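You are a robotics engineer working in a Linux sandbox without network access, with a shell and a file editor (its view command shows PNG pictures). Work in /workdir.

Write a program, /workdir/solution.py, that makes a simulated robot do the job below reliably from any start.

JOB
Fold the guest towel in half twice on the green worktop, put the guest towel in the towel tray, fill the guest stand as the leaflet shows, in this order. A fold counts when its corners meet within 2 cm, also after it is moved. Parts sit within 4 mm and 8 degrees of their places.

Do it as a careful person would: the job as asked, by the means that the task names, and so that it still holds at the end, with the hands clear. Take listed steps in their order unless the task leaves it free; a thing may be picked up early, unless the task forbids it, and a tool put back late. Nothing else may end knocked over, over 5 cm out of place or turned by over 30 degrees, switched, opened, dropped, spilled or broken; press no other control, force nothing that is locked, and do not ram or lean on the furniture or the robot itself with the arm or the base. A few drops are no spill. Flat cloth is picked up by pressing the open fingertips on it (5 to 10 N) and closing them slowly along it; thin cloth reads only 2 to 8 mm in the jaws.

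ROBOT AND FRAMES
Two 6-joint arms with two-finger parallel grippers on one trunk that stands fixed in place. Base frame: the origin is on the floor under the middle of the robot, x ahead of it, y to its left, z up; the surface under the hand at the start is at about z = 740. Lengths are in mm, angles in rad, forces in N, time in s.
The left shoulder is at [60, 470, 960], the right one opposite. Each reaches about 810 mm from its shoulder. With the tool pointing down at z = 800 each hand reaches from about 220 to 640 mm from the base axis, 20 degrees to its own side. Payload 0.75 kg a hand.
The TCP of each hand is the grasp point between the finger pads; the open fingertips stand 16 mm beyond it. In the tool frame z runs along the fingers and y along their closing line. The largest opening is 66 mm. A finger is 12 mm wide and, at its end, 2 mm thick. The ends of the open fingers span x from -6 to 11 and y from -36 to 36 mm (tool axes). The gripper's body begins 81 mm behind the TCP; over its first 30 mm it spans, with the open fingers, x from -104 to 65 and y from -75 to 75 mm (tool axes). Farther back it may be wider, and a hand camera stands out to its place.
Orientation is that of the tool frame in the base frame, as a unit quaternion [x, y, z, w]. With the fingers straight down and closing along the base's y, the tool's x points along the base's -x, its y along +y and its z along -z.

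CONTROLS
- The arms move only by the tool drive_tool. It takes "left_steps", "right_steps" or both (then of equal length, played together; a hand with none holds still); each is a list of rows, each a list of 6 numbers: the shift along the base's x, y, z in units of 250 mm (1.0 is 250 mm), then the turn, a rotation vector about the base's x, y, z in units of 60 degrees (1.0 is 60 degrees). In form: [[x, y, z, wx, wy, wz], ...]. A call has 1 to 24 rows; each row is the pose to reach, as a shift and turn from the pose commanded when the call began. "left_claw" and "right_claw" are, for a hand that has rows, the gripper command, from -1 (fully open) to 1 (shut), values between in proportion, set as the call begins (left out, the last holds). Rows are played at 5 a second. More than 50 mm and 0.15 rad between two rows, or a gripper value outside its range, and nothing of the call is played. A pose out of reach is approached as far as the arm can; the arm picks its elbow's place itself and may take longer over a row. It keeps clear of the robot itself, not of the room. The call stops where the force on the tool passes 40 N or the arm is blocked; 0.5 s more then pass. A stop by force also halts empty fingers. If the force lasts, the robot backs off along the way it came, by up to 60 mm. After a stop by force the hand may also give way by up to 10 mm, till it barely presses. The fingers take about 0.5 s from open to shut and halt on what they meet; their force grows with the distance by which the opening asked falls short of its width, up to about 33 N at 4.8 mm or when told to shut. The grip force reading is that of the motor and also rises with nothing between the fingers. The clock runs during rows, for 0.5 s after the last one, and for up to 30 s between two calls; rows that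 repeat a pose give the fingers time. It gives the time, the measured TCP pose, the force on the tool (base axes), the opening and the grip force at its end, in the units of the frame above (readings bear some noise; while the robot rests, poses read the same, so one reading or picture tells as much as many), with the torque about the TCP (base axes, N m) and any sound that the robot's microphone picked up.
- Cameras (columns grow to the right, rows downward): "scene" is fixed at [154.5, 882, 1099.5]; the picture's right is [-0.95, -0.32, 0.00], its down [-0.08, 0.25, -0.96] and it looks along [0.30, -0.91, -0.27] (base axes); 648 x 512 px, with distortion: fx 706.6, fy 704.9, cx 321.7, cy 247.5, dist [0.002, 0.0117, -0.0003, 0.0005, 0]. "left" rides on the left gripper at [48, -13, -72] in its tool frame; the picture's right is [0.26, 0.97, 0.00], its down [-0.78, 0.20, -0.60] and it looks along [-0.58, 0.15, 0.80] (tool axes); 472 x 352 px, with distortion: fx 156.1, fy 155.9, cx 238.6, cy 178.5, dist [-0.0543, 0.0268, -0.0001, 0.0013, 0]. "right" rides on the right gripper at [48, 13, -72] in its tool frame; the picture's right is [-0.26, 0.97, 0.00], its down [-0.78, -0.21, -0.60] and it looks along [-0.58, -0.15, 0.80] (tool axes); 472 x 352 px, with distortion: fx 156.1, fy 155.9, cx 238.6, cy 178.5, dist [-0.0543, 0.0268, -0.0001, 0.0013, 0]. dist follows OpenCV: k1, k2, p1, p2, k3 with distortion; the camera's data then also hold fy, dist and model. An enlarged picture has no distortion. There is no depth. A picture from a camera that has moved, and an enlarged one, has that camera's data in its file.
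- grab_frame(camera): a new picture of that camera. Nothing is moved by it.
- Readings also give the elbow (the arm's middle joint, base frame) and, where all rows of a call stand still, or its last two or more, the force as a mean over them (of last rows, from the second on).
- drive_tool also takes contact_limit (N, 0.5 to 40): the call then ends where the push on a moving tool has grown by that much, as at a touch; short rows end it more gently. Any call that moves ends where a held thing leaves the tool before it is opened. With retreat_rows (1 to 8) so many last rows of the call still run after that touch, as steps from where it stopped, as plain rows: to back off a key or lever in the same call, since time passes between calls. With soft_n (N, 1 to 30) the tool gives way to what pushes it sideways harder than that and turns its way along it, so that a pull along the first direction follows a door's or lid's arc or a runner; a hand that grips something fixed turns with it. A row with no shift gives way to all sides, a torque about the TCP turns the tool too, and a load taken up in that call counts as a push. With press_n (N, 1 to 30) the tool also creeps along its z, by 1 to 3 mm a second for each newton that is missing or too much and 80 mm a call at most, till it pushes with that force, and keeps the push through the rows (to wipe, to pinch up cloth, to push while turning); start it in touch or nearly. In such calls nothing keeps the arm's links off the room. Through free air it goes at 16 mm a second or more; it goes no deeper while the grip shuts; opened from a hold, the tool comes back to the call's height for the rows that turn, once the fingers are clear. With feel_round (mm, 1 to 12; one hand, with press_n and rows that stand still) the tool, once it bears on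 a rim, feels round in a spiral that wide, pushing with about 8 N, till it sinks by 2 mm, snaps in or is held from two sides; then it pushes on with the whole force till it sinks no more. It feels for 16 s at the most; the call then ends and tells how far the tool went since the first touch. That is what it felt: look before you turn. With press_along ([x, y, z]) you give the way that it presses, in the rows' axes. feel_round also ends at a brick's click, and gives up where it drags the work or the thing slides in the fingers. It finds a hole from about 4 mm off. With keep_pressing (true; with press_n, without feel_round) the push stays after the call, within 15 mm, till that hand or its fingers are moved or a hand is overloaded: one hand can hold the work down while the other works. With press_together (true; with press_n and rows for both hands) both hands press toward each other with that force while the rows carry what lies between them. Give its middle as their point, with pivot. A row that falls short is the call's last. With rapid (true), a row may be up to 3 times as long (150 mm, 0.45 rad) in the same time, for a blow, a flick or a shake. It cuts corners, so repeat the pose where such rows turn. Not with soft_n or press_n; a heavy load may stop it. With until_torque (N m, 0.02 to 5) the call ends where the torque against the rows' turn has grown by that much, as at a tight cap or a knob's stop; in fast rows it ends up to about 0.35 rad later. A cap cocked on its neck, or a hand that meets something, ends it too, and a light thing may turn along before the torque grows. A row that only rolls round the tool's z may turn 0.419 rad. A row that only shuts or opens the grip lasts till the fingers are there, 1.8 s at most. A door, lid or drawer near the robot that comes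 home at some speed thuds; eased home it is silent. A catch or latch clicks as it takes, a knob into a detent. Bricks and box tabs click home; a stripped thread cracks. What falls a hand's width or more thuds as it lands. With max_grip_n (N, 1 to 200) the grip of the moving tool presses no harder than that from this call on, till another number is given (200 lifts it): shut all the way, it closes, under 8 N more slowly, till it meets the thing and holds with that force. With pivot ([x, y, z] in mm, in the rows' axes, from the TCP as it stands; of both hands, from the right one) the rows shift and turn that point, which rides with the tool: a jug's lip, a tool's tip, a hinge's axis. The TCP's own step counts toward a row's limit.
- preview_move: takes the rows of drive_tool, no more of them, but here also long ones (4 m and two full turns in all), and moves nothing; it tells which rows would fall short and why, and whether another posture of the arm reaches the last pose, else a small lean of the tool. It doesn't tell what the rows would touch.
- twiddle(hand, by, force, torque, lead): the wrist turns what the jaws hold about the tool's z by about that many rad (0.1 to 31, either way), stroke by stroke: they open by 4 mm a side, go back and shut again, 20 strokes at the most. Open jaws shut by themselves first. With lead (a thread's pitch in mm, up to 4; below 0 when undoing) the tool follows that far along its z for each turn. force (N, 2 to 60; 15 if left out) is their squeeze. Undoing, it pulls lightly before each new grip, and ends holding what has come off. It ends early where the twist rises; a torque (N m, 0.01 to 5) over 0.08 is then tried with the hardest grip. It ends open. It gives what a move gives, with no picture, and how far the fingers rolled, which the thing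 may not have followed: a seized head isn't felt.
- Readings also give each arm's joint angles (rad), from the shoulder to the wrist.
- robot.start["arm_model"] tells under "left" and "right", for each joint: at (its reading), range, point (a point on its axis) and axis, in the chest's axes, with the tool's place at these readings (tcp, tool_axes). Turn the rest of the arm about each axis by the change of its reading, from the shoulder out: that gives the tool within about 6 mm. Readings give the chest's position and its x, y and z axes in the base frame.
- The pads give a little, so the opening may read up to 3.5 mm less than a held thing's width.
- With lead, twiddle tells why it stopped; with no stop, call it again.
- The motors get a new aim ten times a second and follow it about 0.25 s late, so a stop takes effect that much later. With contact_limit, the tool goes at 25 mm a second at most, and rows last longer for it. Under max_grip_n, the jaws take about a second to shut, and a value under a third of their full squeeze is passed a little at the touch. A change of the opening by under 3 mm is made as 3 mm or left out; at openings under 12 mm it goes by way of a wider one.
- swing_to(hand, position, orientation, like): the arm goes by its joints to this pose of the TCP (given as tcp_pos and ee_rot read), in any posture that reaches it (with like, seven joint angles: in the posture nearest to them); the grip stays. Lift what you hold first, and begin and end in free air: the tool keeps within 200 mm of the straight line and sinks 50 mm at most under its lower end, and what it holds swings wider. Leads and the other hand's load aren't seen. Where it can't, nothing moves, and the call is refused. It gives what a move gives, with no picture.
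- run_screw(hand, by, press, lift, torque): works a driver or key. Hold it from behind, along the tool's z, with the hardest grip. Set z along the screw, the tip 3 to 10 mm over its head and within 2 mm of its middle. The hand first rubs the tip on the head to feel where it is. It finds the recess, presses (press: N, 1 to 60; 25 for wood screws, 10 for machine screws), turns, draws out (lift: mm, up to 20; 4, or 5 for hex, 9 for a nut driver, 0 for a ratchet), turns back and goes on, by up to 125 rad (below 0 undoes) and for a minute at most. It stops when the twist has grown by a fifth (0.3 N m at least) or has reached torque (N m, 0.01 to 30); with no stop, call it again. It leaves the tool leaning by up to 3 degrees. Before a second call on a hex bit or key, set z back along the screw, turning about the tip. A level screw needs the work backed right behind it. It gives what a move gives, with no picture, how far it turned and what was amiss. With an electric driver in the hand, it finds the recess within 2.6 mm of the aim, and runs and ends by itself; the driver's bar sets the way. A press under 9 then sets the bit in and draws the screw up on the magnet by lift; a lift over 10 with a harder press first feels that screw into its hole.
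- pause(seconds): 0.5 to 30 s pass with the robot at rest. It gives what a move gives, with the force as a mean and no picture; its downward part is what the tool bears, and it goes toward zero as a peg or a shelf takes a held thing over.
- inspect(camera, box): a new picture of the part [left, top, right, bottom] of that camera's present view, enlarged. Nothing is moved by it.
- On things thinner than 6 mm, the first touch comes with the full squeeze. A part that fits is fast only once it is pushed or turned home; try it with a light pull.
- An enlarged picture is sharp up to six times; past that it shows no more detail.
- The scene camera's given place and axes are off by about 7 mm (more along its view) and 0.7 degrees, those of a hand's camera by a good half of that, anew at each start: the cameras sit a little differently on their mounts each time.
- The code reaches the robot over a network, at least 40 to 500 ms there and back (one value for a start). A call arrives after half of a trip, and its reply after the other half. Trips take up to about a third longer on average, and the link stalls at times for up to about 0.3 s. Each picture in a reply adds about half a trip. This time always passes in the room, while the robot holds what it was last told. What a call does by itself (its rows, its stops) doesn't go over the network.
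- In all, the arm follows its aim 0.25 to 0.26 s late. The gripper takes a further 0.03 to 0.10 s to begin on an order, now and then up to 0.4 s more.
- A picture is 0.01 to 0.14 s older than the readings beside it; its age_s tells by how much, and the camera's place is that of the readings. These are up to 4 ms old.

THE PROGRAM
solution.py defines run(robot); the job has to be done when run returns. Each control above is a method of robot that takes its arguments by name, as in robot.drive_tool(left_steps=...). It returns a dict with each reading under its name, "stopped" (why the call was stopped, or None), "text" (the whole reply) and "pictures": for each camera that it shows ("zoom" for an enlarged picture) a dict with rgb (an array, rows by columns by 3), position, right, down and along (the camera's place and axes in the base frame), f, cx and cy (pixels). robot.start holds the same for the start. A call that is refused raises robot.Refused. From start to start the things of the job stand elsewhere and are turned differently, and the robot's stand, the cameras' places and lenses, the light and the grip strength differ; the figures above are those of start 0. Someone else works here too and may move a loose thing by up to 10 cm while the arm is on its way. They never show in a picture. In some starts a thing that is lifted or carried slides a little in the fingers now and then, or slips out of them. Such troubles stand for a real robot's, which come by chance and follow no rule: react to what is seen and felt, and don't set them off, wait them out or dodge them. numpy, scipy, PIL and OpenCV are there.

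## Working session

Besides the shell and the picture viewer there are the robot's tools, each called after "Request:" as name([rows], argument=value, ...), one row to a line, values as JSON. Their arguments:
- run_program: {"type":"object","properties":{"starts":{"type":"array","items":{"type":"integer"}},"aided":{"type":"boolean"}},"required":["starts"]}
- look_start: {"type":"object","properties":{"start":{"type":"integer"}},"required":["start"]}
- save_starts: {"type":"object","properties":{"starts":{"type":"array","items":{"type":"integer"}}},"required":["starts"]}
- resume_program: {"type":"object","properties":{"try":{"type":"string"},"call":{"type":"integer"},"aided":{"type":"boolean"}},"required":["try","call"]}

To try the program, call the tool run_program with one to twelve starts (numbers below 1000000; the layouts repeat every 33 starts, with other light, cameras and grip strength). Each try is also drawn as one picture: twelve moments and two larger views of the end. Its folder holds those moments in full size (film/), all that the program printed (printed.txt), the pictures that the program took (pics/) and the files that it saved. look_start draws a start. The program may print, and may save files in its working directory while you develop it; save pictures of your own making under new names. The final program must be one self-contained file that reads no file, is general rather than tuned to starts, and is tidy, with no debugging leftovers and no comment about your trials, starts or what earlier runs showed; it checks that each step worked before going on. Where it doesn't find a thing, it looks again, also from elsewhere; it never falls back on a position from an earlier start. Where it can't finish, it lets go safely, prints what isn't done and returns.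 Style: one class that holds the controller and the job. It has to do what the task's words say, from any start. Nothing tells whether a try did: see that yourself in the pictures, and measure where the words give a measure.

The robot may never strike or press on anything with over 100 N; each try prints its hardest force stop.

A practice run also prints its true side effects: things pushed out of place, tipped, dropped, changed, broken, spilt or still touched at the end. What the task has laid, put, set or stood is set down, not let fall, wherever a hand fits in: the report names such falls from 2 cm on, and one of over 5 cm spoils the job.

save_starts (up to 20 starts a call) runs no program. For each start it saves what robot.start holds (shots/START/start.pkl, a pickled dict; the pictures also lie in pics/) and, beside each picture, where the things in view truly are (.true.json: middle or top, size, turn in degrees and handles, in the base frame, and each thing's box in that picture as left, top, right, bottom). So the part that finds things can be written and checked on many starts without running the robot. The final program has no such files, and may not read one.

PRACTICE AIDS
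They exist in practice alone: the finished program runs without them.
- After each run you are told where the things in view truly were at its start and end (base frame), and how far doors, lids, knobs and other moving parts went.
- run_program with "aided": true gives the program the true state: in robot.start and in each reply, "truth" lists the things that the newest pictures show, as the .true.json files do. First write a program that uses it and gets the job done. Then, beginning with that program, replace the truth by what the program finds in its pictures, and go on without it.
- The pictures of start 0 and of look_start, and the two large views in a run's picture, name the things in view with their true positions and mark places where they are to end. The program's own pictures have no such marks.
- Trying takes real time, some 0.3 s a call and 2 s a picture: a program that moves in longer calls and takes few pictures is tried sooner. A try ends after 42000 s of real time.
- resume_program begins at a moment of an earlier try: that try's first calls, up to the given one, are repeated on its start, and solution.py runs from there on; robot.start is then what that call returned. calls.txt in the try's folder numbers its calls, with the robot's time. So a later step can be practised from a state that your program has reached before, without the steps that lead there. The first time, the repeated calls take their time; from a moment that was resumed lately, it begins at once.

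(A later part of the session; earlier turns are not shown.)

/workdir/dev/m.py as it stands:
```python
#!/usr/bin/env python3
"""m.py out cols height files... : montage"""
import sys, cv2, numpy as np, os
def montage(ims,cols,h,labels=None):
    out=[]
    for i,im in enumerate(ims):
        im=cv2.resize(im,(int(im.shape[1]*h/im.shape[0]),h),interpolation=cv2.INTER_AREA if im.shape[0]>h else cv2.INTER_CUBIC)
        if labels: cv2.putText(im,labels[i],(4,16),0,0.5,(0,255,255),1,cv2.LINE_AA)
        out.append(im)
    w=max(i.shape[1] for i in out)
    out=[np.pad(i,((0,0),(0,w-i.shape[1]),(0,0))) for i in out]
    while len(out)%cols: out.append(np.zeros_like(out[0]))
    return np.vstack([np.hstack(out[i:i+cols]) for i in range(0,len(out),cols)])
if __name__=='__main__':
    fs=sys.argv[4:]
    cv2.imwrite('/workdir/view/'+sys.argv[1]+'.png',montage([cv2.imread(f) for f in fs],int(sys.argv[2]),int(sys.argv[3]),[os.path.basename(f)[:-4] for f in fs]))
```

```bash
cd /workdir; cat src/20_vision.py src/30_survey.py
```

```text
    # ------------------------------------------------------------------ pictures

    def picture(self, camera, box=None):
        if box is None:
            return self.develop(camera, self.call("grab_frame", camera=camera)["pictures"][camera])
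        return self.develop(camera, self.call("inspect", camera=camera, box=[int(v) for v in box])["pictures"]["zoom"])

    def develop(self, camera, picture):
        """A picture without distortion, its colours named, with what places its camera."""
        focal = np.array([picture["f"], picture.get("fy", picture["f"])])
        view = Bag(camera=camera, focal=focal, centre=np.array([picture["cx"], picture["cy"]]), jitter=np.zeros(6),
                   told_pos=np.array(picture["position"], float), seen=set(),
                   told_rot=turn(rotvec(np.array([picture[axis] for axis in ("right", "down", "along")]))))
        rgb = picture["rgb"].astype(np.float32)
        if "dist" in picture:
            matrix = np.array([[focal[0], 0, view.centre[0]], [0, focal[1], view.centre[1]], [0, 0, 1]])
            rgb = cv2.undistort(rgb, matrix, np.array(picture["dist"], float))
        light = np.log(cv2.GaussianBlur(rgb, (0, 0), 0.8) + 3)
        tone = np.dstack([light[..., 0] - light[..., 1], light[..., 2] - light[..., 1], light.mean(2)])
        green = self.worktop_green(view, tone)
        view.tone = tone - green
        view.labels = self.name_colours(view.tone)
        red, mid, blue = np.exp(light - np.r_[green[0], 0, green[1]] - green[2]).astype(np.float32).transpose(2, 0, 1)
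        view.mix = np.dstack([red - mid, blue - mid, (red + mid + blue) / 3])
        view.lever = np.zeros((6, len(self.estimate)))
        if camera in HANDS:
            view.joints = self.joints(camera)
            view.pivot, view.tool, jac = self.chain(camera, view.joints)
            view.told_pos += view.tool @ self.arms[camera].mount
            view.lever[:, CAMERA_SLOTS[camera]] = self.error_model(view.tool, jac)
        else:
            view.pivot = view.told_pos
            view.lever[:, CAMERA_SLOTS[camera]] = np.eye(6)
        return self.aim(view)

    def aim(self, view, estimate=None):
        error = view.lever @ (self.estimate if estimate is None else estimate) + view.jitter
        spin = turn(error[3:])
        view.rot, view.pos = view.told_rot @ spin.T, view.pivot + error[:3] + spin @ (view.told_pos - view.pivot)
        return view

    def worktop_green(self, view, tone):
        """The worktop's tone in this picture. At first it is the commonest one in front of the robot."""
        if view.camera not in self.green:
            told = Bag(pos=view.told_pos, rot=view.told_rot, focal=view.focal, centre=view.centre)
            grid = np.stack(np.meshgrid(np.arange(300, 620, 12.0), np.arange(-400, 400, 12.0), TABLE), -1)[:, :, 0]
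            tones = sample(tone, project(told, grid)).reshape(-1, 3)
            tones = tones[tones[:, 2] > 3.9]
            self.green[view.camera] = tones[(length(tones[:, None, :2] - tones[:, :2]) < 0.04).sum(1).argmax()]
        tones, green = tone[::3, ::3].reshape(-1, 3), self.green[view.camera]
        for reach in (0.7, 0.5, 0.5):
            alike = (np.abs(tones - green) < (0.05, 0.05, reach)).all(1)
            if alike.mean() > 0.04:
                green = np.median(tones[alike], 0)
        return green

    @staticmethod
    def name_colours(tone):
        hue = tone[..., :2]
        gaps = []
        for first, last in np.array(list(COLOURS.values()), np.float32):
            along = np.clip((hue - first) @ (last - first) / ((last - first) ** 2).sum(), 0, 1)
            gaps.append(((hue - first - along[..., None] * (last - first)) ** 2).sum(-1))
        labels = np.argmin(gaps, 0).astype(np.uint8)
        limit = np.select([labels == LABEL["pale"], labels == LABEL["green"]], [-0.42, -0.95], -1.5)
        dark = tone[..., 2] < limit
        labels[dark] = LABEL["dark"]
        patches, _ = ndimage.label(cv2.morphologyEx(dark.astype(np.uint8), cv2.MORPH_OPEN, np.ones((4, 4))))
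        rim = np.unique(np.r_[patches[1], patches[-2], patches[:, 1], patches[:, -2]])
        labels[grow(np.isin(patches, rim[rim > 0]), 1.5)] = LABEL["hidden"]
        return labels

    @staticmethod
    def from_above(view, z=TABLE):
        """The picture's colour labels on the map, as if all lay at height z."""
        ground = np.c_[view.rot[:, :2] * CELL, view.rot @ (at(MAP_CORNER, z) - view.pos)]
        seen = np.indices(MAP_SHAPE).transpose(1, 2, 0) @ ground[:, :2].T + ground[:, 2]
        pixels = seen[..., :2] / np.maximum(seen[..., 2:], 1e-3) * view.focal + view.centre
        return sample(view.labels, np.clip(pixels, -9, 9000), outside=LABEL["hidden"])

    def find_mount(self, hand, sightings):
        """Where the hand's camera really sits, from the fingertips' corners at several openings."""
        rays, offsets = [], []
        for view, opening in sightings:
            rot, pos = view.told_rot @ view.tool, (view.told_pos - view.pivot) @ view.tool
            told = Bag(rot=rot, pos=pos, focal=view.focal, centre=view.centre)
            rows, columns = np.nonzero(grow(view.labels == LABEL["hidden"], 3) & (view.tone[..., 2] < -0.75))
            pixels = np.c_[columns, rows]
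            for side in (-1, 1):
                corner = np.array([6.0, side * (opening / 2 + 0.3), TIP])
                outward = np.array([-0.6 * side, -0.8])
                near = pixels[length(pixels - project(told, corner)) < 0.11 * view.focal[0]]
                if len(near):
                    pixel = near[np.argmax(near @ outward)] + 0.5 * outward
                    ray = unit(np.r_[(pixel - view.centre) / view.focal, 1.0] @ rot)
                    rays.append(np.eye(3) - np.outer(ray, ray))
                    offsets.append(rays[-1] @ (corner - pos))
        shift, trust = np.zeros(3), np.ones(len(rays))
        for scale in (4, 2, 1, 0.7, 0.7):
            shift = np.linalg.solve(np.tensordot(trust, rays, 1) + 0.003 * np.eye(3), trust @ offsets)
            trust = 1 / (1 + (length(rays @ shift - offsets) / scale) ** 2) ** 2
        self.arms[hand].mount += shift
        for view, _ in sightings:
            view.told_pos += view.tool @ shift
        return trust.sum() > 0.55 * 2 * len(sightings)

    # ------------------------------------------------------------------ finding things

    def place_of(self, thing, estimate=None):
        x, y, yaw = (self.estimate if estimate is None else estimate)[thing.slots]
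        return np.array([x, y, thing.base]), turn(UP * yaw)

    def assume(self, thing, place, doubt):
        self.estimate[thing.slots] = *place.pos[:2], place.yaw
        self.spread[thing.slots], self.spread[:, thing.slots] = 0, 0
        self.spread[thing.slots, thing.slots] = np.square([doubt, doubt, doubt / 40])
        thing.base, thing.known = place.pos[2], True

    def reseat(self):
        """Takes the parts in the stand to be where the stand has them."""
        for thing in self.things.values():
            if thing.seated:
                self.assume(thing, self.seat_of(thing), 1.5)

    def shows(self, view, thing):
        """Whether the picture has the thing's colours where it is thought to be."""
        pos, rot = self.place_of(thing)
        labels = view.labels[paint(view.labels.shape, [project(view, pos + piece @ rot.T) for piece in thing.pieces])]
        own, alike = (np.isin(labels, [LABEL[name] for name in names]).sum()
                      for names in (thing.colours, thing.colours + thing.trim + thing.blends + thing.load))
        return min(own / 0.2, alike / 0.65) >= (labels != LABEL["hidden"]).sum() - 20

    def match(self, view, above, thing, guess, yaws):
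        """Slides the thing's outline over the map near a guess. Returns its best score and place."""
        def worth(*values):
            table = np.full(len(LABEL), values[0], np.float32)
            for names, value in zip((thing.trim + thing.blends + thing.load, thing.colours, ["green"], ["hidden"]), values[1:]):
                table[[LABEL[name] for name in names]] = value
            return table

        best = (-1.0, None)
        for yaw in yaws:
            shadows = [to_cells(on_level(view, project(view, at(guess, thing.base) + piece @ turn(UP * yaw).T), TABLE))
                       for piece in thing.pieces]
            low = np.vstack(shadows).min(0).astype(int) - 6
            size = np.vstack(shadows).max(0).astype(int) + 7 - low
            if size.max() > 260:
                break
            inside = paint(size, [(shadow - low)[:, ::-1] for shadow in shadows])
            around = grow(inside, 5) & ~grow(inside, 1)
            slack = 8 + size.max() // 5
            window = sample(above, (np.indices(size + 2 * slack).T + low - slack)[..., ::-1], outside=LABEL["hidden"]).T
            scores = sum(cv2.matchTemplate(table[window], (mask * share / mask.sum()).astype(np.float32), cv2.TM_CCORR)
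                         for table, mask, share in ((worth(-0.3, 0.5, 1, -1, 0), inside, 0.65),
                                                    (worth(0, -0.1, -1, 1, 0), around, 0.35)))
            cell = np.array(np.unravel_index(scores.argmax(), scores.shape))
            if scores.max() > best[0]:
                shrink = 1 - (thing.base + thing.pieces[-1][-1, 2] / 2 - TABLE) / (view.pos[2] - TABLE)
                best = (scores.max(), np.r_[guess[:2] + (cell - slack) * CELL * shrink, yaw])
        return best

    def spot(self, view, above, thing):
        """The best match of a thing among the patches of its colour."""
        mask = np.isin(above, [LABEL[name] for name in thing.colours]).astype(np.uint8)
        mask = cv2.morphologyEx(mask, cv2.MORPH_OPEN, np.ones((3, 3)))
        count, _, stats, middles = cv2.connectedComponentsWithStats(mask)
        points = np.vstack(thing.pieces)
        width, depth, height = np.ptp(points, axis=0)
        best = (-1.0, None)
        for area, middle in zip(stats[1:, 4] * CELL ** 2, from_cells(middles[1:, ::-1])):
            rise = (thing.base + height / 2 - TABLE) / (view.pos[2] - TABLE)
            slope = length(middle - view.pos[:2]) / (view.pos[2] - TABLE)
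            expected = (width * depth + width * height * slope) / (1 - rise) ** 2
            if rise > 0.7 or slope > 3.5 or not 0.15 < area / expected < 2.5:
                continue
            guess = middle + (view.pos[:2] - middle) * rise
            found = self.match(view, above, thing, guess, np.arange(-np.pi, 0, 0.2) if thing.turns else [0.0])
            if found[0] > 0.3:
                yaws = found[1][2] + np.arange(-0.12, 0.13, 0.04) if thing.turns else [0.0]
                best = max(best, self.match(view, above, thing, found[1], yaws), key=lambda pair: pair[0])
        return best

    def edges(self, view, thing, pos, rot, reach, cover, lenience=0.0):
        """Searches across the thing's outline for its edges in the picture.

        Returns the outline's points in the thing's frame, their normals in the picture, the pixels of their
        edges, which of them are rims of pockets, and the share of the visible outline that was found.
        """
        pieces = thing.pieces
        if thing.seated and thing.seat[0] == "stand":
            pieces = [np.c_[piece[:, :2], np.maximum(piece[:, 2], STAND_TOP - POCKET_FLOOR)] for piece in pieces]
        hulls = [project(view, pos + piece @ rot.T) for piece in pieces]
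        points, normals, pocket = [], [], []
        for i, piece in enumerate(pieces + thing.pockets):
            pixels = project(view, pos + piece @ rot.T)
            order = cv2.convexHull(pixels.astype(np.float32), returnPoints=False)[:, 0]
            order = np.r_[order, order[0]]
            sides = np.diff(pixels[order], axis=0)
            way = np.r_[0, np.cumsum(length(sides) + 1e-9)]
            stops = np.linspace(0, way[-1], int(np.clip(way[-1] / 3, 12, 40 if i else 90)), endpoint=False)
            local = np.stack([np.interp(stops, way, column) for column in piece[order].T], 1)
            outward = unit(sides[np.searchsorted(way, stops, "right") - 1] @ [[0, -1], [1, 0]])
            if i < len(hulls) > 1:
                beside = project(view, pos + local @ rot.T) + outward
                clear = ~sample(paint(view.labels.shape, hulls[:i] + hulls[i + 1:]).astype(np.uint8), beside[None])[0]\
                    .astype(bool)
                local, outward = local[clear], outward[clear]
            points.append(local), normals.append(outward), pocket.append(np.full(len(local), i >= len(hulls)))
        points, normals, pocket = np.vstack(points), np.vstack(normals), np.concatenate(pocket)
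        pixels = project(view, pos + points @ rot.T)
        steps = np.arange(-reach - 3, reach + 3.1, 0.5)
        lines = pixels[:, None] + steps[:, None] * normals[:, None]
        mix, labels = sample(view.mix, lines, True), sample(view.labels, lines, outside=LABEL["hidden"])
        blocked = labels == LABEL["hidden"]
        if cover is not None:
            blocked |= sample(cover.astype(np.uint8), lines) > 0
        own = np.isin(labels, [LABEL[name] for name in thing.colours + thing.trim])
        alike = own | np.isin(labels, [LABEL[name] for name in thing.blends])
        change = (mix[:, 8:-4] - mix[:, 4:-8]) / (mix[..., 2].mean(1) + 0.05)[:, None, None]
        strength = np.where(pocket[:, None], 0.6 * change[..., 2], length(change * [1, 1, 0.35]))
        free = ~(blocked[:, :-12] | blocked[:, 6:-6] | blocked[:, 12:])
        peaks = (strength == ndimage.maximum_filter1d(strength, 3, axis=1)) & alike[:, 1:-11] & free
        peaks[:, [0, -1]] = False
        worth = strength * peaks * np.where(own[:, 11:-1] == pocket[:, None], 1, lenience)
        best = (worth * (1 - 0.5 * (steps[6:-6] / reach) ** 2)).argmax(1).clip(1, len(steps) - 14)
        before, peak, after = (strength[np.arange(len(best)), best + k] for k in (-1, 0, 1))
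        found = worth[np.arange(len(best)), best] > 0.045
        offset = steps[6:-6][best] + 0.25 * (after - before) / np.maximum(2 * peak - before - after, 1e-6)
        return Bag(points=points[found], normals=normals[found], pocket=pocket[found],
                   pixels=(pixels + offset[:, None] * normals)[found],
                   share=found.sum() / max(free[:, len(steps) // 2 - 6].sum(), 1))

    @staticmethod
    def edge_misses(view, edges, pos, rot):
        """How far the edges lie outside the outline in mm, and how that falls as its points shift."""
        points = pos + edges.points @ rot.T
        seen = (points - view.pos) @ view.rot.T
        scale = np.maximum(seen[:, 2], 5.0) / view.focal[0]
        misses = ((edges.pixels - project(view, points)) * edges.normals).sum(1) * scale
        slopes = np.c_[edges.normals, -(edges.normals * seen[:, :2]).sum(1) / np.maximum(seen[:, 2], 5.0)] @ view.rot
        return points, misses, slopes, np.hypot(0.35 * scale, 0.25)

    def study(self, view, search=()):
        """Fits the things' outlines in a picture, and so corrects their places and the camera's."""
        self.reseat()
        above = self.from_above(self.aim(view))
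        size = len(self.estimate)
        prior = np.r_[self.estimate, np.zeros(6)]
        spread = np.zeros((size + 6, size + 6))
        spread[:size, :size] = self.spread
        spread[size:, size:] = np.diag(np.square([.3, .3, .3, .001, .001, .001])) * (view.camera in HANDS or 0.01)
        if view.camera in HANDS:
            arm, joints = self.arms[view.camera], CAMERA_SLOTS[view.camera][:6]
            if arm.looked_from is not None:
                spread[joints, joints] += 0.003 ** 2 * min(length(view.joints - arm.looked_from), 1.5)
            arm.looked_from = view.joints
        spotted = self.spot_all(view, above, search)
        for name, place in spotted.items():
            thing = self.things[name]
            if not thing.known:
                prior[thing.slots] = place
                spread[thing.slots], spread[:, thing.slots] = 0, 0
                spread[thing.slots, thing.slots] = 50 ** 2, 50 ** 2, 0.3 ** 2
            elif thing.turns:
                place[2] = prior[thing.slots[2]] + wrap(place[2] - prior[thing.slots[2]], np.pi)
        things = [thing for thing in self.things.values() if thing.name in spotted or thing.known]
        state, jumps = prior.copy(), {name: 20.0 for name in spotted}
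        for stage, reach in enumerate((3.5, 3.0, 2.0, 1.5)):
            places = {thing.name: self.place_of(thing, state) for thing in things}
            if stage == 0:
                places.update({name: (at(p, self.things[name].base), turn(UP * p[2])) for name, p in spotted.items()})
            found = self.all_edges(view, [t for t in things if stage > 1 or t.name in spotted], places, reach)
            for k in range(6 if stage == 0 else 3):
                state, after = self.adjust(view, found, state, prior, spread, jumps, 0 if stage + k < 4 else 1)
        self.estimate, self.spread = state[:size], after[:size, :size]
        for name, edges in found.items():
            if edges.fit > 0.5:
                self.things[name].known = True
                view.seen.add(name)
        view.fitted = found
        return view

    def spot_all(self, view, above, names):
        spotted = {}
        busy = [held.thing.name for held in self.held.values()]
        matches = {name: self.spot(view, above, self.things[name]) for name in names
                   if name not in busy and not self.things[name].seated}
        for name, (score, place) in sorted(matches.items(), key=lambda item: -item[1][0]):
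            thing = self.things[name]
            near = place is not None and length(place[:2] - self.estimate[thing.slots[:2]]) < (130 if thing.load else 45)
            needed = 0.5 if near else 0.75 if thing.known else 0.66
            if score > needed and all(length(place[:2] - other[:2]) > 22 for other in spotted.values()):
                spotted[name] = place
        return spotted

    def all_edges(self, view, things, places, reach):
        shadows = {name: [project(view, pos + piece @ rot.T) for piece in self.things[name].pieces]
                   for name, (pos, rot) in places.items() if (pos - view.pos) @ view.rot[2] > 60}
        found = {}
        for thing in things:
            if thing.name in shadows:
                pos, rot = places[thing.name]
                cover = paint(view.labels.shape, [shadow for name in shadows for shadow in shadows[name]
                                                  if name not in (thing.name, "stand", "tray")])
                pixel = view.focal[0] / length(pos - view.pos)
                edges = self.edges(view, thing, pos, rot, np.ceil(reach * np.clip(1.6 * pixel, 1, 3)), cover)
                if len(edges.points) >= 8 and edges.share > 0.4:
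                    found[thing.name] = edges
        return found

    def adjust(self, view, found, state, prior, spread, jumps, strict):
        """One Gauss-Newton step. A thing that disagrees with the rest is taken to have been moved."""
        size = len(self.estimate)
        spread, lever = spread.copy(), np.c_[view.lever, np.eye(6)]
        information, pull = np.zeros_like(spread), np.zeros(size + 6)
        for name, edges in found.items():
            thing = self.things[name]
            pos, rot = self.place_of(thing, state)
            points, misses, slopes, noise = self.edge_misses(view, edges, pos, rot)
            rows = -np.c_[slopes, np.cross(points - view.pivot - lever[:3] @ state, slopes)] @ lever
            rows[:, thing.slots] = np.c_[slopes[:, :2], np.cross(points - pos, slopes)[:, 2] * thing.turns]
            swell = np.c_[edges.pocket, ~edges.pocket] * noise[:, None]
            weights = min(1.0, (60 if thing.pockets else 14) / len(misses)) / noise ** 2
            if strict:
                close = 1 / (1 + ((misses - np.median(misses)) / noise / 2) ** 2) ** 2
                edges.fit, edges.misses = edges.share * (close > 0.25).mean(), misses
                weights = weights * close
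            weights = np.diag(weights) - (weights[:, None] * swell) @ np.linalg.solve(
                swell.T @ (weights[:, None] * swell) + np.eye(2) / 2, swell.T * weights)
            information += rows.T @ weights @ rows
            pull += rows.T @ weights @ (misses + rows @ (state - prior))
            spread[thing.slots, thing.slots] += jumps.setdefault(name, 2.0) ** 2 * np.array([1, 1, 4e-4])
        gain = np.linalg.inv(np.eye(size + 6) + information @ spread)
        force = gain @ pull
        for name in found:
            jumps[name] = max(0.3 * jumps[name] ** 2 * length(force[self.things[name].slots] * [1, 1, 0.02]), 0.05)
        state = prior + spread @ force
        view.jitter = state[size:]
        self.aim(view, state[:size])
        after = spread @ gain
        return state, (after + after.T) / 2

    @staticmethod
    def held_pose(held, slip):
        """The part's pose in the tool frame, once it has slipped forward, sideways and up, and turned on the pads."""
        rot = turn([0, held.tilt + slip[3], 0]) @ np.diag([-1.0, 1.0, -1.0]) @ turn(UP * held.yaw)
        pinch = held.pinch + turn([0, held.tilt, 0]) @ (slip[:3] * [-1, 1, -1])
        return pinch - held.thing.pinch[0] * rot[:, 2], rot

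    def fit_held(self, view, held):
        """Finds how the part sits between the fingers, and hides it in the picture."""
        inner = Bag(**{**vars(view), "pos": (view.told_pos - view.pivot) @ view.tool, "rot": view.told_rot @ view.tool})
        fingers = hand_shape(self.width(view.camera))[:FINGER_POINTS].reshape(2, -1, 3)
        cover = paint(view.labels.shape, [project(inner, finger[finger[:, 2] > -40]) for finger in fingers])
        if held.thing.colours == ["dark"]:
            inner.labels = np.where(view.labels == LABEL["hidden"], LABEL["dark"], view.labels).astype(np.uint8)
        doubt, axes = np.array([0.8, 0.5, 2, 0.015, 0.25]), turn([0, held.tilt, 0]) * [-1, 1, -1]
        fits = []
        for slide, swing in box_points((0, -7, 7), (0, -0.2, 0.2, -0.45, 0.45), 0)[:, :2]:
            slip = held.slip + [0, 0, slide, swing, 0]
            for reach in (7, 4, 2):
                edges = self.edges(inner, held.thing, *self.held_pose(held, slip), reach, cover, 0.6)
                for scale in (reach, reach / 2):
                    pos, rot = self.held_pose(held, slip)
                    points, misses, slopes, noise = self.edge_misses(inner, edges, pos, rot)
                    swings = np.cross(points - pos - held.thing.pinch[0] * rot[:, 2], slopes)[:, 1]
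                    rows, misses = np.c_[slopes @ axes, swings, np.ones(len(misses))], misses - slip[4]
                    close = 1 / (1 + (misses / noise / scale) ** 2) ** 2
                    weighted = rows.T * close / noise ** 2 * min(1, 20 / max(len(misses), 1))
                    firmness = 1 / (doubt ** 2 + 0.25 * slip ** 2)
                    slip = slip + np.linalg.solve(weighted @ rows + np.diag(firmness), weighted @ misses - slip * firmness)
            jump = length((slip - held.slip)[:4] * [1, 1, 1, 40])
            fits.append((edges.share * np.sqrt(close).sum() / max(len(close), 12) - 0.005 * jump, slip, edges))
        score, slip, edges = max(fits, key=lambda fit: fit[0])
        held.debug = (slip, len(edges.points), edges.share, score, edges.pixels, inner, cover)
        if score > (0.58 if held.thing.glossy else 0.25):
            held.slip = slip
            held.pos, held.rot = self.held_pose(held, slip)
        outline = [project(inner, held.pos + piece @ held.rot.T) for piece in held.thing.pieces]
        view.labels[grow(paint(view.labels.shape, outline), 2)] = LABEL["hidden"]

    def look(self, hand, search=()):
        view = self.picture(hand)
        if hand in self.held:
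            self.fit_held(view, self.held[hand])
        return self.study(view, search)

    # ------------------------------------------------------------------ looking round

    def calibrate_fingers(self):
        first = [self.develop(camera, picture) for camera, picture in self.robot.start["pictures"].items()]
        for attempt in range(3):
            sightings = {hand: [] for hand in HANDS}
            for opening in (OPEN, 16):
                if abs(self.width("left") - opening) > 3:
                    self.stay(HANDS, 2, grip=opening)
                for hand in HANDS:
                    x, y = next(view.centre for view in first if view.camera == hand)
                    sightings[hand].append((self.picture(hand, (x - 82, y - 68, x + 76, y + 50)), self.width(hand)))
            if all([self.find_mount(hand, sightings[hand]) for hand in HANDS]):
                return
            self.follow({hand: [(self.pose(hand)[0] + [35, 0, 10], None)] for hand in HANDS}, hold=2)

    def look_from(self, left, right):
        self.travel({hand: (np.array(pos, float), tool_axes(*angles)) for hand, (pos, *angles) in zip(HANDS, (left, right))},
                    grip={hand: OPEN for hand in HANDS if hand not in self.held})
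        return [self.look(hand, THINGS) for hand in HANDS]

    def viewpoint(self, hand, point, height, yaw=None):
        """A pose from which the hand's camera has a point on the worktop well in view."""
        yaw = self.outward(hand, point) if yaw is None else yaw
        for tilt in np.arange(-0.3, 0.9, 0.04):
            pos = at(point, TABLE + height) - heading(yaw) * ((height + 70) * np.tan(tilt + 0.25) - 48)
            if (tilt > 0 or pos[0] < 270) and self.reaches(hand, pos, tool_axes(yaw, tilt)):
                break
        return pos, tool_axes(yaw, tilt)

    def survey(self):
        """Looks over the worktop from several sides, which also calibrates the arms."""
        self.rest(*HANDS)
        views = [self.look(camera, THINGS) for camera in ("scene", *HANDS)]
        for stations in SURVEY:
            views += self.look_from(*stations)
        for stations in FURTHER_LOOKS:
            if not all(thing.known for thing in self.things.values()):
                views += self.look_from(*stations)
        if not self.things["stand"].known:
            raise Trouble("the stand isn't to be seen")
        self.map_ground(views)

    def search(self, thing):
        for stations in SURVEY[::-1] + FURTHER_LOOKS:
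            if not thing.known:
                self.look_from(*stations)
        if not thing.known:
            raise Trouble(f"the {thing.name} isn't to be seen")

    def map_ground(self, views):
        """Maps the worktop, and the heights of what has no model: the towel and the leaning leaflet."""
        green, orange = np.zeros((2, *MAP_SHAPE), bool)
        for view in views:
            above = self.from_above(self.aim(view))
            near = length(MAP_POINTS - view.pos[:2]) < 2.6 * (view.pos[2] - TABLE)
            green |= ndimage.binary_opening(near & (above == LABEL["green"]), np.ones((5, 5)))
            orange |= near & (above == LABEL["orange"])
        towel = largest(ndimage.binary_opening(orange & ~green, np.ones((7, 7))))
        bare = largest(green | grow(towel | self.footprints(), 6))
        worktop = paint(MAP_SHAPE, [np.argwhere(bare)[:, ::-1]])
        stand = self.place_of(self.things["stand"])[0]
        behind = (MAP_POINTS[..., 0] > stand[0]) & (np.abs(MAP_POINTS[..., 1] - stand[1]) < 400)
        leaflet = np.maximum.accumulate(ndimage.binary_opening(behind & ~bare, np.ones((12, 25))), axis=0)
        self.ground = Bag(margin=ndimage.distance_transform_edt(np.pad(worktop & ~leaflet, 1))[1:-1, 1:-1] * CELL,
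                          towel=towel, green=green,
                          leaflet=ndimage.maximum_filter(np.cumsum(leaflet, 0) * 2 * CELL, (13, 15)).clip(0, 270))

    def footprints(self):
        return paint(MAP_SHAPE, [to_cells(self.place_of(thing)[0] + thing.pieces[0] @ self.place_of(thing)[1].T)[:, ::-1]
                                 for thing in self.things.values() if thing.known])

    def clearance(self, points, skip=()):
        """How far these points are from the things, the leaflet and the towel."""
        cells = tuple(np.moveaxis(np.clip(to_cells(points).astype(int), 0, np.array(MAP_SHAPE) - 1), -1, 0))
        relief = np.maximum(self.ground.leaflet[cells], 0 if "towel" in skip else 55 * self.ground.towel[cells])
        gaps = np.where(relief > 0, 0.5 * (points[..., 2] - TABLE - relief), 999.0)
        for thing in self.things.values():
            if thing.known and thing.name not in skip:
                pos, rot = self.place_of(thing)
                local = np.abs((points - pos) @ rot)
                if thing.turns:
                    beyond = local - thing.size
                else:
                    beyond = np.stack([length(local[..., :2]), local[..., 2]], -1) - thing.size[1:]
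                gaps = np.minimum(gaps, length(np.maximum(beyond, 0)) + np.minimum(beyond.max(-1), 0))
        return gaps

    def hand_clearance(self, pos, rot, opening, skip=()):
        points = pos[..., None, :] + hand_shape(opening) @ np.swapaxes(rot, -1, -2)
        return np.minimum(self.clearance(points, skip).min(-1), points[..., FINGER_POINTS:, 2].min(-1) - TABLE - 4)
```

```bash
cd /workdir; cat src/50_parts.py; cat dev/h.py dev/u.py dev/p1.py
```

```text
    # ------------------------------------------------------------------ planning the parts' moves

    def place_now(self, thing):
        support = next(iter(self.held), thing.seat[0] if thing.base > TABLE else None)
        return Bag(pos=self.place_of(thing)[0], yaw=self.estimate[thing.slots[2]], on=support)

    def seat_of(self, thing):
        support = self.things[thing.seat[0]]
        pos, rot = self.place_of(support)
        if support.turns and rot[0, 1] < 0:
            rot = rot @ turn(UP * np.pi)
        return Bag(pos=pos + rot @ thing.seat[1:], yaw=bearing(rot[:, 0]), on=support.name)

    @staticmethod
    def holding_pose(thing, pos, yaw, tilt):
        rot = tool_axes(yaw, tilt)
        return pos + UP * thing.pinch[0] + (thing.pinch[1] - TIP) * rot[:, 2], rot

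    def grips(self, hand, thing, place, side, opening, tilts):
        """For each tilt, the merit and the yaw of the best way to hold the thing at this place."""
        outward = self.outward(hand, place.pos)
        turns = np.arange(-1.8, 1.81, 0.2)
        if thing.turns:
            turns = wrap(place.yaw + np.pi / 2 * (side + np.array([-1, 1])) - outward)
        poses = [[self.holding_pose(thing, place.pos, outward + yaw, tilt) for yaw in turns] for tilt in tilts]
        pos, rot = (np.array([[pose[k] for pose in row] for row in poses]) for k in (0, 1))
        able = (np.abs(turns) < 2.2) & self.reaches(hand, pos, rot) & self.reaches(hand, pos + 70 * UP, rot)
        able &= self.wrist_bend(hand, pos, rot) > 0.2
        merit = np.full(able.shape, -np.inf)
        if able.any():
            gap = self.hand_clearance(pos[able], rot[able], opening, (thing.name, place.on))
            merit[able] = np.where(gap > 0, 12 * (1 - np.exp(-np.maximum(gap, 0) / 7)), gap - 20)
        end_on = (tilts < 0.2) * (thing.glossy and place.on is not None)
        merit -= 1.2 * np.abs(turns) ** 1.5 + (5 * np.abs(tilts - 0.35) + 12 * end_on)[:, None]
        return merit.max(1), outward + turns[merit.argmax(1)]

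    def plan_move(self, thing, start, goal):
        """The best way for one hand to take the thing from one place to another. A merit under -10 rules it out."""
        best, held = Bag(merit=-np.inf), self.held.get(start.on)
        tilts = np.array([held.tilt + held.slip[3]]) if held else TILTS
        for hand in [start.on] if held else HANDS:
            if max(length(place.pos - self.arms[hand].shoulder) for place in (start, goal)) > 760:
                continue
            for side in [held.side] if held else range(1 + thing.turns):
                width = 2 * thing.size[side]
                leaving, end_yaws = taking, yaws = self.grips(hand, thing, goal, side, min(width + 10, OPEN), tilts)
                if not held:
                    taking, yaws = self.grips(hand, thing, start, side, min(width + 20, OPEN), tilts)
                merit = np.minimum(taking, leaving) + 0.1 * (taking + leaving) - 2 * side
                k = merit.argmax()
                if merit[k] > best.merit:
                    best = Bag(merit=merit[k], hand=hand, width=width, tilt=tilts[k], yaw=yaws[k], end_yaw=end_yaws[k],
                               side=side, start=start, goal=goal)
        return best

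    def plan_detour(self, thing, allowed=None):
        """A move to a free spot, if it can be, one from which the thing gets to its seat in one more move."""
        start, seat = self.place_now(thing), self.seat_of(thing)
        if seat.on != "stand":
            vessel = self.seat_of(self.things[seat.on])
            seat.pos = vessel.pos + thing.seat[1:]
        spots = np.dstack([MAP_POINTS, np.full(MAP_SHAPE, TABLE + 8)])[::8, ::8]
        room = np.minimum(self.clearance(spots, [thing.name]), self.ground.margin[::8, ::8] + 15)
        room = np.minimum(room, ndimage.distance_transform_edt(~self.ground.towel[::8, ::8]) * 8 * CELL) - thing.size[1]
        near = {hand: length(spots[..., :2] - self.arms[hand].shoulder[:2]) for hand in HANDS}
        takers = [hand for hand in HANDS if length((start.pos - self.arms[hand].shoulder)[:2]) < 715]
        usable = (room > 22) & (self.ground.margin[::8, ::8] > 45) & (length(spots - start.pos) > 40)
        usable &= np.any([(near[hand] < 670) & (near[hand] > 210) for hand in takers], 0) & (length(spots[..., :2]) > 250)
        if allowed is not None:
            usable &= allowed(spots, thing)
        cost = (0.5 * np.abs(np.minimum(room, 75) - 42) + 0.01 * length(spots - start.pos) + 40 * (near["left"] > 660)
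                + 0.15 * np.maximum(np.minimum(*near.values()) - 580, 0) + 0.6 * np.maximum(40 - room, 0))
        cost[~usable] = np.inf
        best = Bag(merit=-np.inf, worth=-np.inf)
        for _ in range(14):
            if not np.isfinite(cost.min()) or best.worth > 5 - 0.2 * cost.min():
                break
            index = np.unravel_index(cost.argmin(), cost.shape)
            spot = Bag(pos=at(spots[index], TABLE), yaw=seat.yaw, on=None)
            plan = self.plan_move(thing, start, spot)
            if plan.merit > -10:
                onward = self.plan_move(thing, spot, seat).merit
                plan.worth = min(plan.merit, max(onward, -8 if allowed else -30)) - 0.2 * cost.min()
                best = max(best, plan, key=lambda option: option.worth)
            cost[length(spots - spots[index]) < 45] = np.inf
        return best

    # ------------------------------------------------------------------ moving the parts

    def find_again(self, hand, thing):
        """Looks at the thing from here, and from higher up if it has gone. Returns how far it lay from its place."""
        before = self.place_of(thing)[0]
        view = self.look(hand, THINGS)
        if thing.name not in view.seen and not self.shows(view, thing):
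            thing.known = False
            self.travel({hand: self.viewpoint(hand, before, 220)})
            self.look(hand, THINGS)
            raise Trouble(f"the {thing.name} wasn't where it had been")
        return length(self.place_of(thing)[0] - before)

    def pick(self, thing, plan):
        hand, opening = plan.hand, min(plan.width + 20, OPEN)

        def pose(lift):
            place = self.place_now(thing)
            yaw = plan.yaw + thing.turns * wrap(place.yaw - plan.start.yaw, np.pi)
            return self.holding_pose(thing, place.pos + UP * lift, yaw, plan.tilt)

        self.rest(*[other for other in HANDS if other != hand])
        self.travel({hand: pose(TABLE + 115 - thing.base - thing.pinch[0])}, grip={hand: opening}, max_grip_n=PART_GRIP)
        if plan.start.on is None and self.find_again(hand, thing) > 8:
            raise Trouble(f"the {thing.name} has been moved")
        above = thing.size[2] - thing.pinch[0] + thing.pinch[1] + 14
        self.follow({hand: [pose(above)]}, hold=2)
        if plan.start.on is None and self.find_again(hand, thing) > 6:
            raise Trouble(f"the {thing.name} has been moved")
        self.settle({hand: pose(above - 4)}, 2.5, 2)
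        self.follow({hand: [pose(4)]}, pace=12, hold=1)
        self.settle({hand: pose(0)}, 1.0, 3)
        self.stay([hand], 5, grip=0)
        if not -4.5 < self.width(hand) - plan.width < 3:
            raise Trouble(f"the fingers missed the {thing.name}")
        pos, rot = self.pose(hand)
        held = Bag(thing=thing, side=plan.side, tilt=np.arctan2(-rot[2, 0], -rot[2, 2]), yaw=np.pi / 2 * (1 - plan.side), slip=np.zeros(5), misses=0,
                   pinch=(self.place_of(thing)[0] + UP * thing.pinch[0] - pos) @ rot * [1, 0, 1], width=self.width(hand))
        held.pos, held.rot = self.held_pose(held, held.slip)
        self.held[hand] = held
        thing.known = thing.seated = False

    def carrying_pose(self, hand, place, yaw, lift):
        """The tool's pose that holds the part upright over a place, however it sits in the fingers."""
        held = self.held[hand]
        if held.thing.turns:
            yaw += wrap(place.yaw - held.yaw - yaw, np.pi)
        rot = tool_axes(yaw, held.tilt + held.slip[3])
        return place.pos + UP * lift - rot @ held.pos, rot

    def check_hold(self, hand):
        if abs(self.width(hand) - self.held[hand].width) > 8:
            raise Trouble(f"the {self.held[hand].thing.name} slipped out")

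    def put(self, thing, plan):
        hand, seating, beyond = plan.hand, plan.goal.on is not None, thing.pinch[0]

        def place():
            return self.seat_of(thing) if seating else plan.goal

        def pose(lift, aside=0.0):
            pos, rot = self.carrying_pose(hand, place(), plan.end_yaw, lift)
            return pos + aside, rot

        def lift_now():
            pos, rot = self.pose(hand)
            return (pos + rot @ self.held[hand].pos - place().pos)[2]

        self.travel({hand: pose(TABLE + 108 - plan.goal.pos[2])}, pace=35)
        self.check_hold(hand)
        if seating and self.find_again(hand, self.things["stand"]) > 12:
            raise Trouble("the stand has been moved")
        if not seating:
            self.look(hand, THINGS)
            if self.clearance(plan.goal.pos + 8 * UP) < thing.size[1] + 10:
                raise Trouble("the spot is no longer free")
        rim = self.things[plan.goal.on].size[2] - thing.seat[3] if seating else 0
        while self.held[hand].misses < len(ASIDE):
            aside = heading(plan.end_yaw + 2.4 * self.held[hand].misses) * ASIDE[self.held[hand].misses]
            self.follow({hand: [pose(rim + 14)]}, pace=20, hold=2)
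            self.check_hold(hand)
            self.look(hand)
            if abs(self.held[hand].tilt + self.held[hand].slip[3] - plan.tilt) > 0.1:
                raise Trouble(f"the {thing.name} has turned in the fingers")
            self.settle({hand: pose(rim + 6, aside)}, 1.5, 2, beyond)
            if seating:
                self.look(hand)
                self.settle({hand: pose(rim + 3, aside)}, 0.6, 4, beyond)
            self.follow({hand: [self.nudged(hand, *pose(max(rim - 7, 1), aside), beyond)]}, pace=3, hold=1)
            if not seating or lift_now() < rim - 3:
                self.stay([hand], 5 if seating else 3, press_n=5 if seating else 2, press_along=[0, 0, -1])
            print("   sunk", lift_now().round(1))  # DEBUG
            if not seating or lift_now() < 0.37 * rim:
                return self.release(hand, place())
            self.held[hand].misses += 1
        raise Trouble(f"the {thing.name} doesn't go into its place")

    def release(self, hand, place):
        """Lets go, and looks whether the part sits where it should."""
        held = self.held.pop(hand)
        thing, (pos, rot) = held.thing, self.pose(hand)
        self.assume(thing, Bag(pos=at(pos + rot @ held.pos, place.pos[2]), yaw=bearing(rot @ held.rot[:, 0])), 2.0)
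        thing.seated = place.on is not None
        self.stay([hand], 3, grip=min(held.width + 12, OPEN))
        self.move(hand, pos + UP * 10, at(pos, TABLE + 125), rot=rot, pace=20, hold=2)
        view = self.look(hand)
        if thing.seated and not self.sits(view, thing):
            self.follow({hand: [self.within_reach(hand, at(pos + 25 * rot[:, 0], TABLE + 160), rot)]}, hold=2)
            view = self.look(hand)
            if not self.sits(view, thing):
                self.unseat(view, thing)
                raise Trouble(f"the {thing.name} doesn't sit in its place")

    def sits(self, view, thing):
        seen_at = self.place_of(thing)[0]
        self.reseat()
        print("   put", thing.name in view.seen, (seen_at - self.place_of(thing)[0]).round(1))  # DEBUG
        there = thing.name in view.seen or thing.seat[0] == "stand" and self.shows(view, thing)
        return there and length(seen_at - self.place_of(thing)[0]) < 3.5

    def unseat(self, view, thing):
        """Notes that the part sits crooked on its place, or has gone from it."""
        seat = self.seat_of(thing)
        self.assume(thing, Bag(pos=seat.pos + 4 * UP, yaw=seat.yaw), 1.0)
        thing.seated = False
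        if not self.shows(view, thing):
            thing.known, thing.base = False, TABLE

    def back_off(self):
        """Takes the hands up after a mishap, with the part if it is still held."""
        for hand in HANDS:
            if hand in self.held and abs(self.width(hand) - self.held[hand].width) > 8:
                self.held.pop(hand).thing.base = TABLE
            pos, rot = self.pose(hand)
            if hand not in self.held and self.width(hand) < OPEN - 4:
                self.stay([hand], 3, grip=min(self.width(hand) + 12, OPEN))
            if pos[2] < TABLE + 120:
                self.follow({hand: [self.within_reach(hand, at(pos, TABLE + 140), rot)]}, pace=20)
        self.reseat()

    def bring(self, thing, done, choose):
        """Moves a part by the plans that `choose` gives until `done`, starting afresh after each mishap."""
        for _ in range(12):
            self.search(self.things["stand"])
            if not self.held:
                self.search(thing)
                if done():
                    return
            plan = choose()
            if plan.merit < -10:
                raise Trouble(f"there is no way to move the {thing.name}")
            print("PLAN", self.state["clock"], thing.name, plan.hand, round(plan.merit, 1), plan.tilt.round(2), plan.goal.on)  # DEBUG
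            try:
                if not self.held:
                    self.pick(thing, plan)
                self.put(thing, plan)
                thing.moves += 1
            except Trouble as trouble:
                print("Trying again:", trouble)
                self.back_off()
        raise Trouble(f"the {thing.name} doesn't get to its place")

    def seat_part(self, thing):
        def choose():
            plan = self.plan_move(thing, self.place_now(thing), self.seat_of(thing))
            if any(held.misses == len(ASIDE) for held in self.held.values()):
                return self.plan_detour(thing)
            if plan.merit < (-10 if thing.moves or self.held else 0):
                detour = self.plan_detour(thing)
                return detour if detour.worth > plan.merit - 3 else plan
            return plan

        thing.moves = 0
        self.bring(thing, lambda: thing.seated, choose)
"""dev harness: logging proxy, replay and truth helpers"""
import pickle, time, glob, os, numpy as np, cv2, traceback
np.set_printoptions(suppress=True,precision=1,linewidth=220)
def strip(r):
    r=dict(r); r['pictures']={c:dict({k:v for k,v in p.items() if k!='rgb'},png=cv2.imencode('.png',p['rgb'])[1]) for c,p in r.get('pictures',{}).items()}
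    return r
def unstrip(r):
    r=dict(r); r['pictures']={c:(dict(p,rgb=cv2.imdecode(p['png'],1)) if 'png' in p else p) for c,p in r.get('pictures',{}).items()}
    return r
class EndOfLog(BaseException): pass
def rundir(n):
    a,_,b=str(n).partition('_')
    return glob.glob(f'/workdir/runs/{int(a):03d}_start{b or chr(42)}')[0]
class Proxy:
    def __init__(s,robot,replay=None,upto=None):
        s.live=robot; s.log=[]; s.old=[]; s.t0=time.time(); s.state=None
        s.Refused=robot.Refused if robot is not None else RuntimeError
        if replay:
            st,log=pickle.load(open(rundir(replay)+'/log.pkl','rb')); s.start=unstrip(st); s.old=log[:upto]
        else: s.start=robot.start
        s.last=s.state=s.start; s.truths={}; s.note(s.start)
    def note(s,r):
        for t in r.get('truth',[]): s.truths.setdefault(t['name'],{}).update(t)
    def __getattr__(s,name):
        def f(**k):
            n=len(s.log)
            if n<len(s.old):
                if s.old[n][0]!=name: print('REPLAY DIVERGED at',n+1,s.old[n][0],name); raise EndOfLog
                r=unstrip(s.old[n][2]); k=s.old[n][1]
            elif s.live is None: raise EndOfLog
            else: r=getattr(s.live,name)(**k)
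            if 'clock' in r: s.state=r
            s.last=r; s.note(r)
            s.log.append((name,k,strip(r),None,{a:b for a,b in s.state.items() if a not in('pictures','truth','text')}))
            if 'out of reach' in r.get('text','') and s.__dict__.setdefault('shorts',0)<6: s.shorts+=1; print('  SHORT',n+1,[t[:1]+t[t.index('(row'):].replace('(1 is at the shoulder)','')[:80] for t in r['text'].split('\n') if 'out of reach' in t and '(row' in t])
            if r.get('stopped'): print('  STOP',n+1,r['stopped'][11:75])
            return r
        return f
    def save(s): pickle.dump((strip(s.start),s.log),open('log.pkl','wb'))
    def tag(s): return '[%d t%.0f r%.0f]'%(len(s.log),s.state['clock'],time.time()-s.t0)
    def corners(s): return np.array(s.truths['guest towel']['own_corners'])
    def tw(s,tag=''):
        t=s.truths['guest towel']; print(s.tag(),tag,'towel',np.array(t['own_corners']).astype(int).tolist(),t['lies_open'],{k:v for k,v in t.items() if k not in('own_corners','lies_open','name','corners','centre','top_z','box')} or '')
        return s.corners()
    def szoom(s,P,r=250):
        p=s.start['pictures']['scene']; q=np.array([p['right'],p['down'],p['along']])@(np.array(P)-p['position']); u=q[:2]/q[2]*p['f']+[p['cx'],p['cy']]; w=r*p['f']/q[2]
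        b=np.clip([u[0]-w*1.26,u[1]-w,u[0]+w*1.26,u[1]+w],0,[648,512,648,512])
        return s.inspect(camera='scene',box=[int(v) for v in b])
def harness(robot,fn,replay=None,upto=None):
    import sys,io
    x=Proxy(robot,replay,upto); out=sys.stdout; sys.stdout=open('out.txt','w',buffering=1)
    try: fn(x)
    except Exception: traceback.print_exc(file=sys.stdout)
    finally:
        print(x.tag(),'end'); sys.stdout=out; x.save()

NAME={'stand':'guest stand','tray':'towel tray','soap':'wrapped guest soap','tumbler':'guest tumbler'}
def frame(j):
    """function mapping true positions into the program's frame"""
    A=[];B=[]
    for n,t in j.things.items():
        tt=j.robot.truths.get(NAME.get(n,n))
        if t.known and tt: A.append(j.estimate[t.slots[:2]]); B.append(tt.get('centre',tt.get('top'))[:2])
    A=np.array(A);B=np.array(B); k=np.linalg.norm(A-B-np.median(A-B,0),axis=1)<10; A=A[k];B=B[k]
    a=A-A.mean(0); b=B-B.mean(0); th=np.arctan2((b[:,0]*a[:,1]-b[:,1]*a[:,0]).sum(),(a*b).sum())
    R=cv2.Rodrigues(np.array([0,0,th]))[0]
    return lambda P:(np.array(P,float)-np.r_[B.mean(0),0])@R.T+np.r_[A.mean(0),0]
import pickle, numpy as np, cv2, glob, json, sys
from scipy.spatial.transform import Rotation as Rot
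from m import montage
np.set_printoptions(suppress=True,precision=2,linewidth=200)
def rundir(n):
    a,_,b=str(n).partition('_')
    return glob.glob(f'/workdir/runs/{int(a):03d}_start{b or chr(42)}')[0]
from h import unstrip, rundir
np.set_printoptions(precision=2)
def loadlog(n):
    st,log=pickle.load(open(rundir(n)+'/log.pkl','rb')); return unstrip(st),[(l[0],l[1],unstrip(l[2]),l[3],l[4]) for l in log]
def pics(n):
    st,log=loadlog(n); out=[]
    for i,l in enumerate(log):
        for c,p in l[2].get('pictures',{}).items():
            out.append(dict(i=i+1,cam=l[1].get('camera',c),p=p,state=l[4],truth=l[2].get('truth')))
    return out
def truth0(s):
    T={}
    for c in ['scene','left','right']:
        for t in json.load(open(f'/workdir/shots/{s%33}/pics/000_{c}.true.json'))['things']:
            T.setdefault(t['name'],{}).update(t)
    return T
def proj(p,P,R=None,c=None):
    if R is None: R=np.array([p['right'],p['down'],p['along']]); c=p['position']
    q=(np.atleast_2d(P)-c)@R.T; z=np.maximum(q[:,2],1); x=q[:,0]/z; y=q[:,1]/z
    if 'dist' in p:
        k1,k2,p1,p2,k3=p['dist']; r=np.minimum(x*x+y*y,6); f=1+k1*r+k2*r*r+k3*r**3
        x,y=x*f+2*p1*x*y+p2*(r+2*x*x),y*f+p1*(r+2*y*y)+2*p2*x*y
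    return np.c_[p['f']*x+p['cx'],p.get('fy',p['f'])*y+p['cy']]
def circ(c,r,z,n=40):
    a=np.linspace(0,2*np.pi,n); return np.c_[c[0]+r*np.cos(a),c[1]+r*np.sin(a),np.full(n,z)]
def rect(c,sz,yaw,z,n=8):
    a=np.radians(yaw); M=np.array([[np.cos(a),np.sin(a)],[-np.sin(a),np.cos(a)]])
    k=np.array([[1,1],[1,-1],[-1,-1],[-1,1],[1,1]])*np.array(sz[:2])/2
    k=np.vstack([np.linspace(k[i],k[i+1],n) for i in range(4)])
    return np.c_[k@M+np.array(c[:2]),np.full(len(k),z)]
def wires(T):
    W=[]
    for n,t in T.items():
        if n in('guest towel','leaflet'): continue
        if n=='green worktop': W.append(rect(t['top'],t['size'],t['yaw'],740,40)); continue
        if n=='towel tray':
            W.append(rect(t.get('top',t.get('centre')),[210,270],t['yaw'],765)); continue
        if n in('guest stand','wrapped guest soap'): W.append(rect(t['centre'],t['size'],t['yaw'],t['foot_top_z'][1]))
        else: W.append(circ(t['centre'],t['size'][0]/2,t['foot_top_z'][1]))
    return W
def draw(im,p,W,col=(255,0,255),R=None,c=None,s=1):
    for w in W: cv2.polylines(im,[np.round(np.clip((proj(p,w,R,c)+.5)*s-.5,-3000,3000)*8).astype(np.int32)],False,col,1,cv2.LINE_AA,3)
    return im
def show(ims,cols,h,labels=None,name='a'):
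    cv2.imwrite(f'/workdir/view/{name}.png',montage([np.ascontiguousarray(i[...,::-1]) for i in ims],cols,h,labels))

def film(run,sel=None,cols=5,h=300,mark=True,name='a'):
    ims=[];lab=[]
    for r in ([run] if isinstance(run,(str,int)) else run):
      for k,q in enumerate(pics(r)):
        if sel is not None and not (sel(q) if callable(sel) else q['i'] in sel): continue
        im=q['p']['rgb'].copy(); t=[t for t in q['truth'] or [] if t['name']=='guest towel']
        if t and mark:
            for k,uv in enumerate(proj(q['p'],np.array(t[0]['own_corners']))):
                if np.abs(uv).max()<2000: cv2.circle(im,tuple(uv.astype(int)),3,(0,255,255),1); cv2.putText(im,str(k),tuple(uv.astype(int)+4),0,0.6,(0,255,255),2)
        ims.append(im); lab.append(f"{r}:{q['i']}")
    show(ims,cols,h,lab,name)

def many(sel,cols=5,h=290,mark=True,crop=None):
    """sel: list of (run, calls or regex on out.txt notes[, offsets])"""
    import re
    ims=[];lab=[]
    for r,s,*o in sel:
        if isinstance(s,str): s=[int(k)+d for k in re.findall(r'(\d+) t\d+ (?:%s)'%s,open(rundir(r)+'/out.txt').read()) for d in (o[0] if o else [0])]
        st,log=pickle.load(open(rundir(r)+'/log.pkl','rb'))
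        for i in s:
            rep=unstrip(log[i-1][2])
            for p in rep['pictures'].values():
                im=p['rgb'].copy(); t=[t for t in rep.get('truth') or [] if t['name']=='guest towel']
                if t and mark:
                    for k,uv in enumerate(proj(p,np.array(t[0]['own_corners']))):
                        if np.abs(uv).max()<2000: cv2.circle(im,tuple(uv.astype(int)),3,(0,255,255),1); cv2.putText(im,str(k),tuple(uv.astype(int)+4),0,0.6,(0,255,255),2)
                if crop and im.shape[1]==472: im=im[crop[1]:crop[3],crop[0]:crop[2]]
                ims.append(im); lab.append(f'{r}:{i}')
    show(ims,cols,h,lab)
def exp(x):
    j=begin(x); print(x.tag(),[n for n,t in j.things.items() if not t.known])
    watch(j)
    for n in PARTS:
        try: j.seat_part(j.things[n])
        except Trouble as e:
            print(x.tag(),'TROUBLE',e)
            if j.held: return
    j.rest(*HANDS)
```

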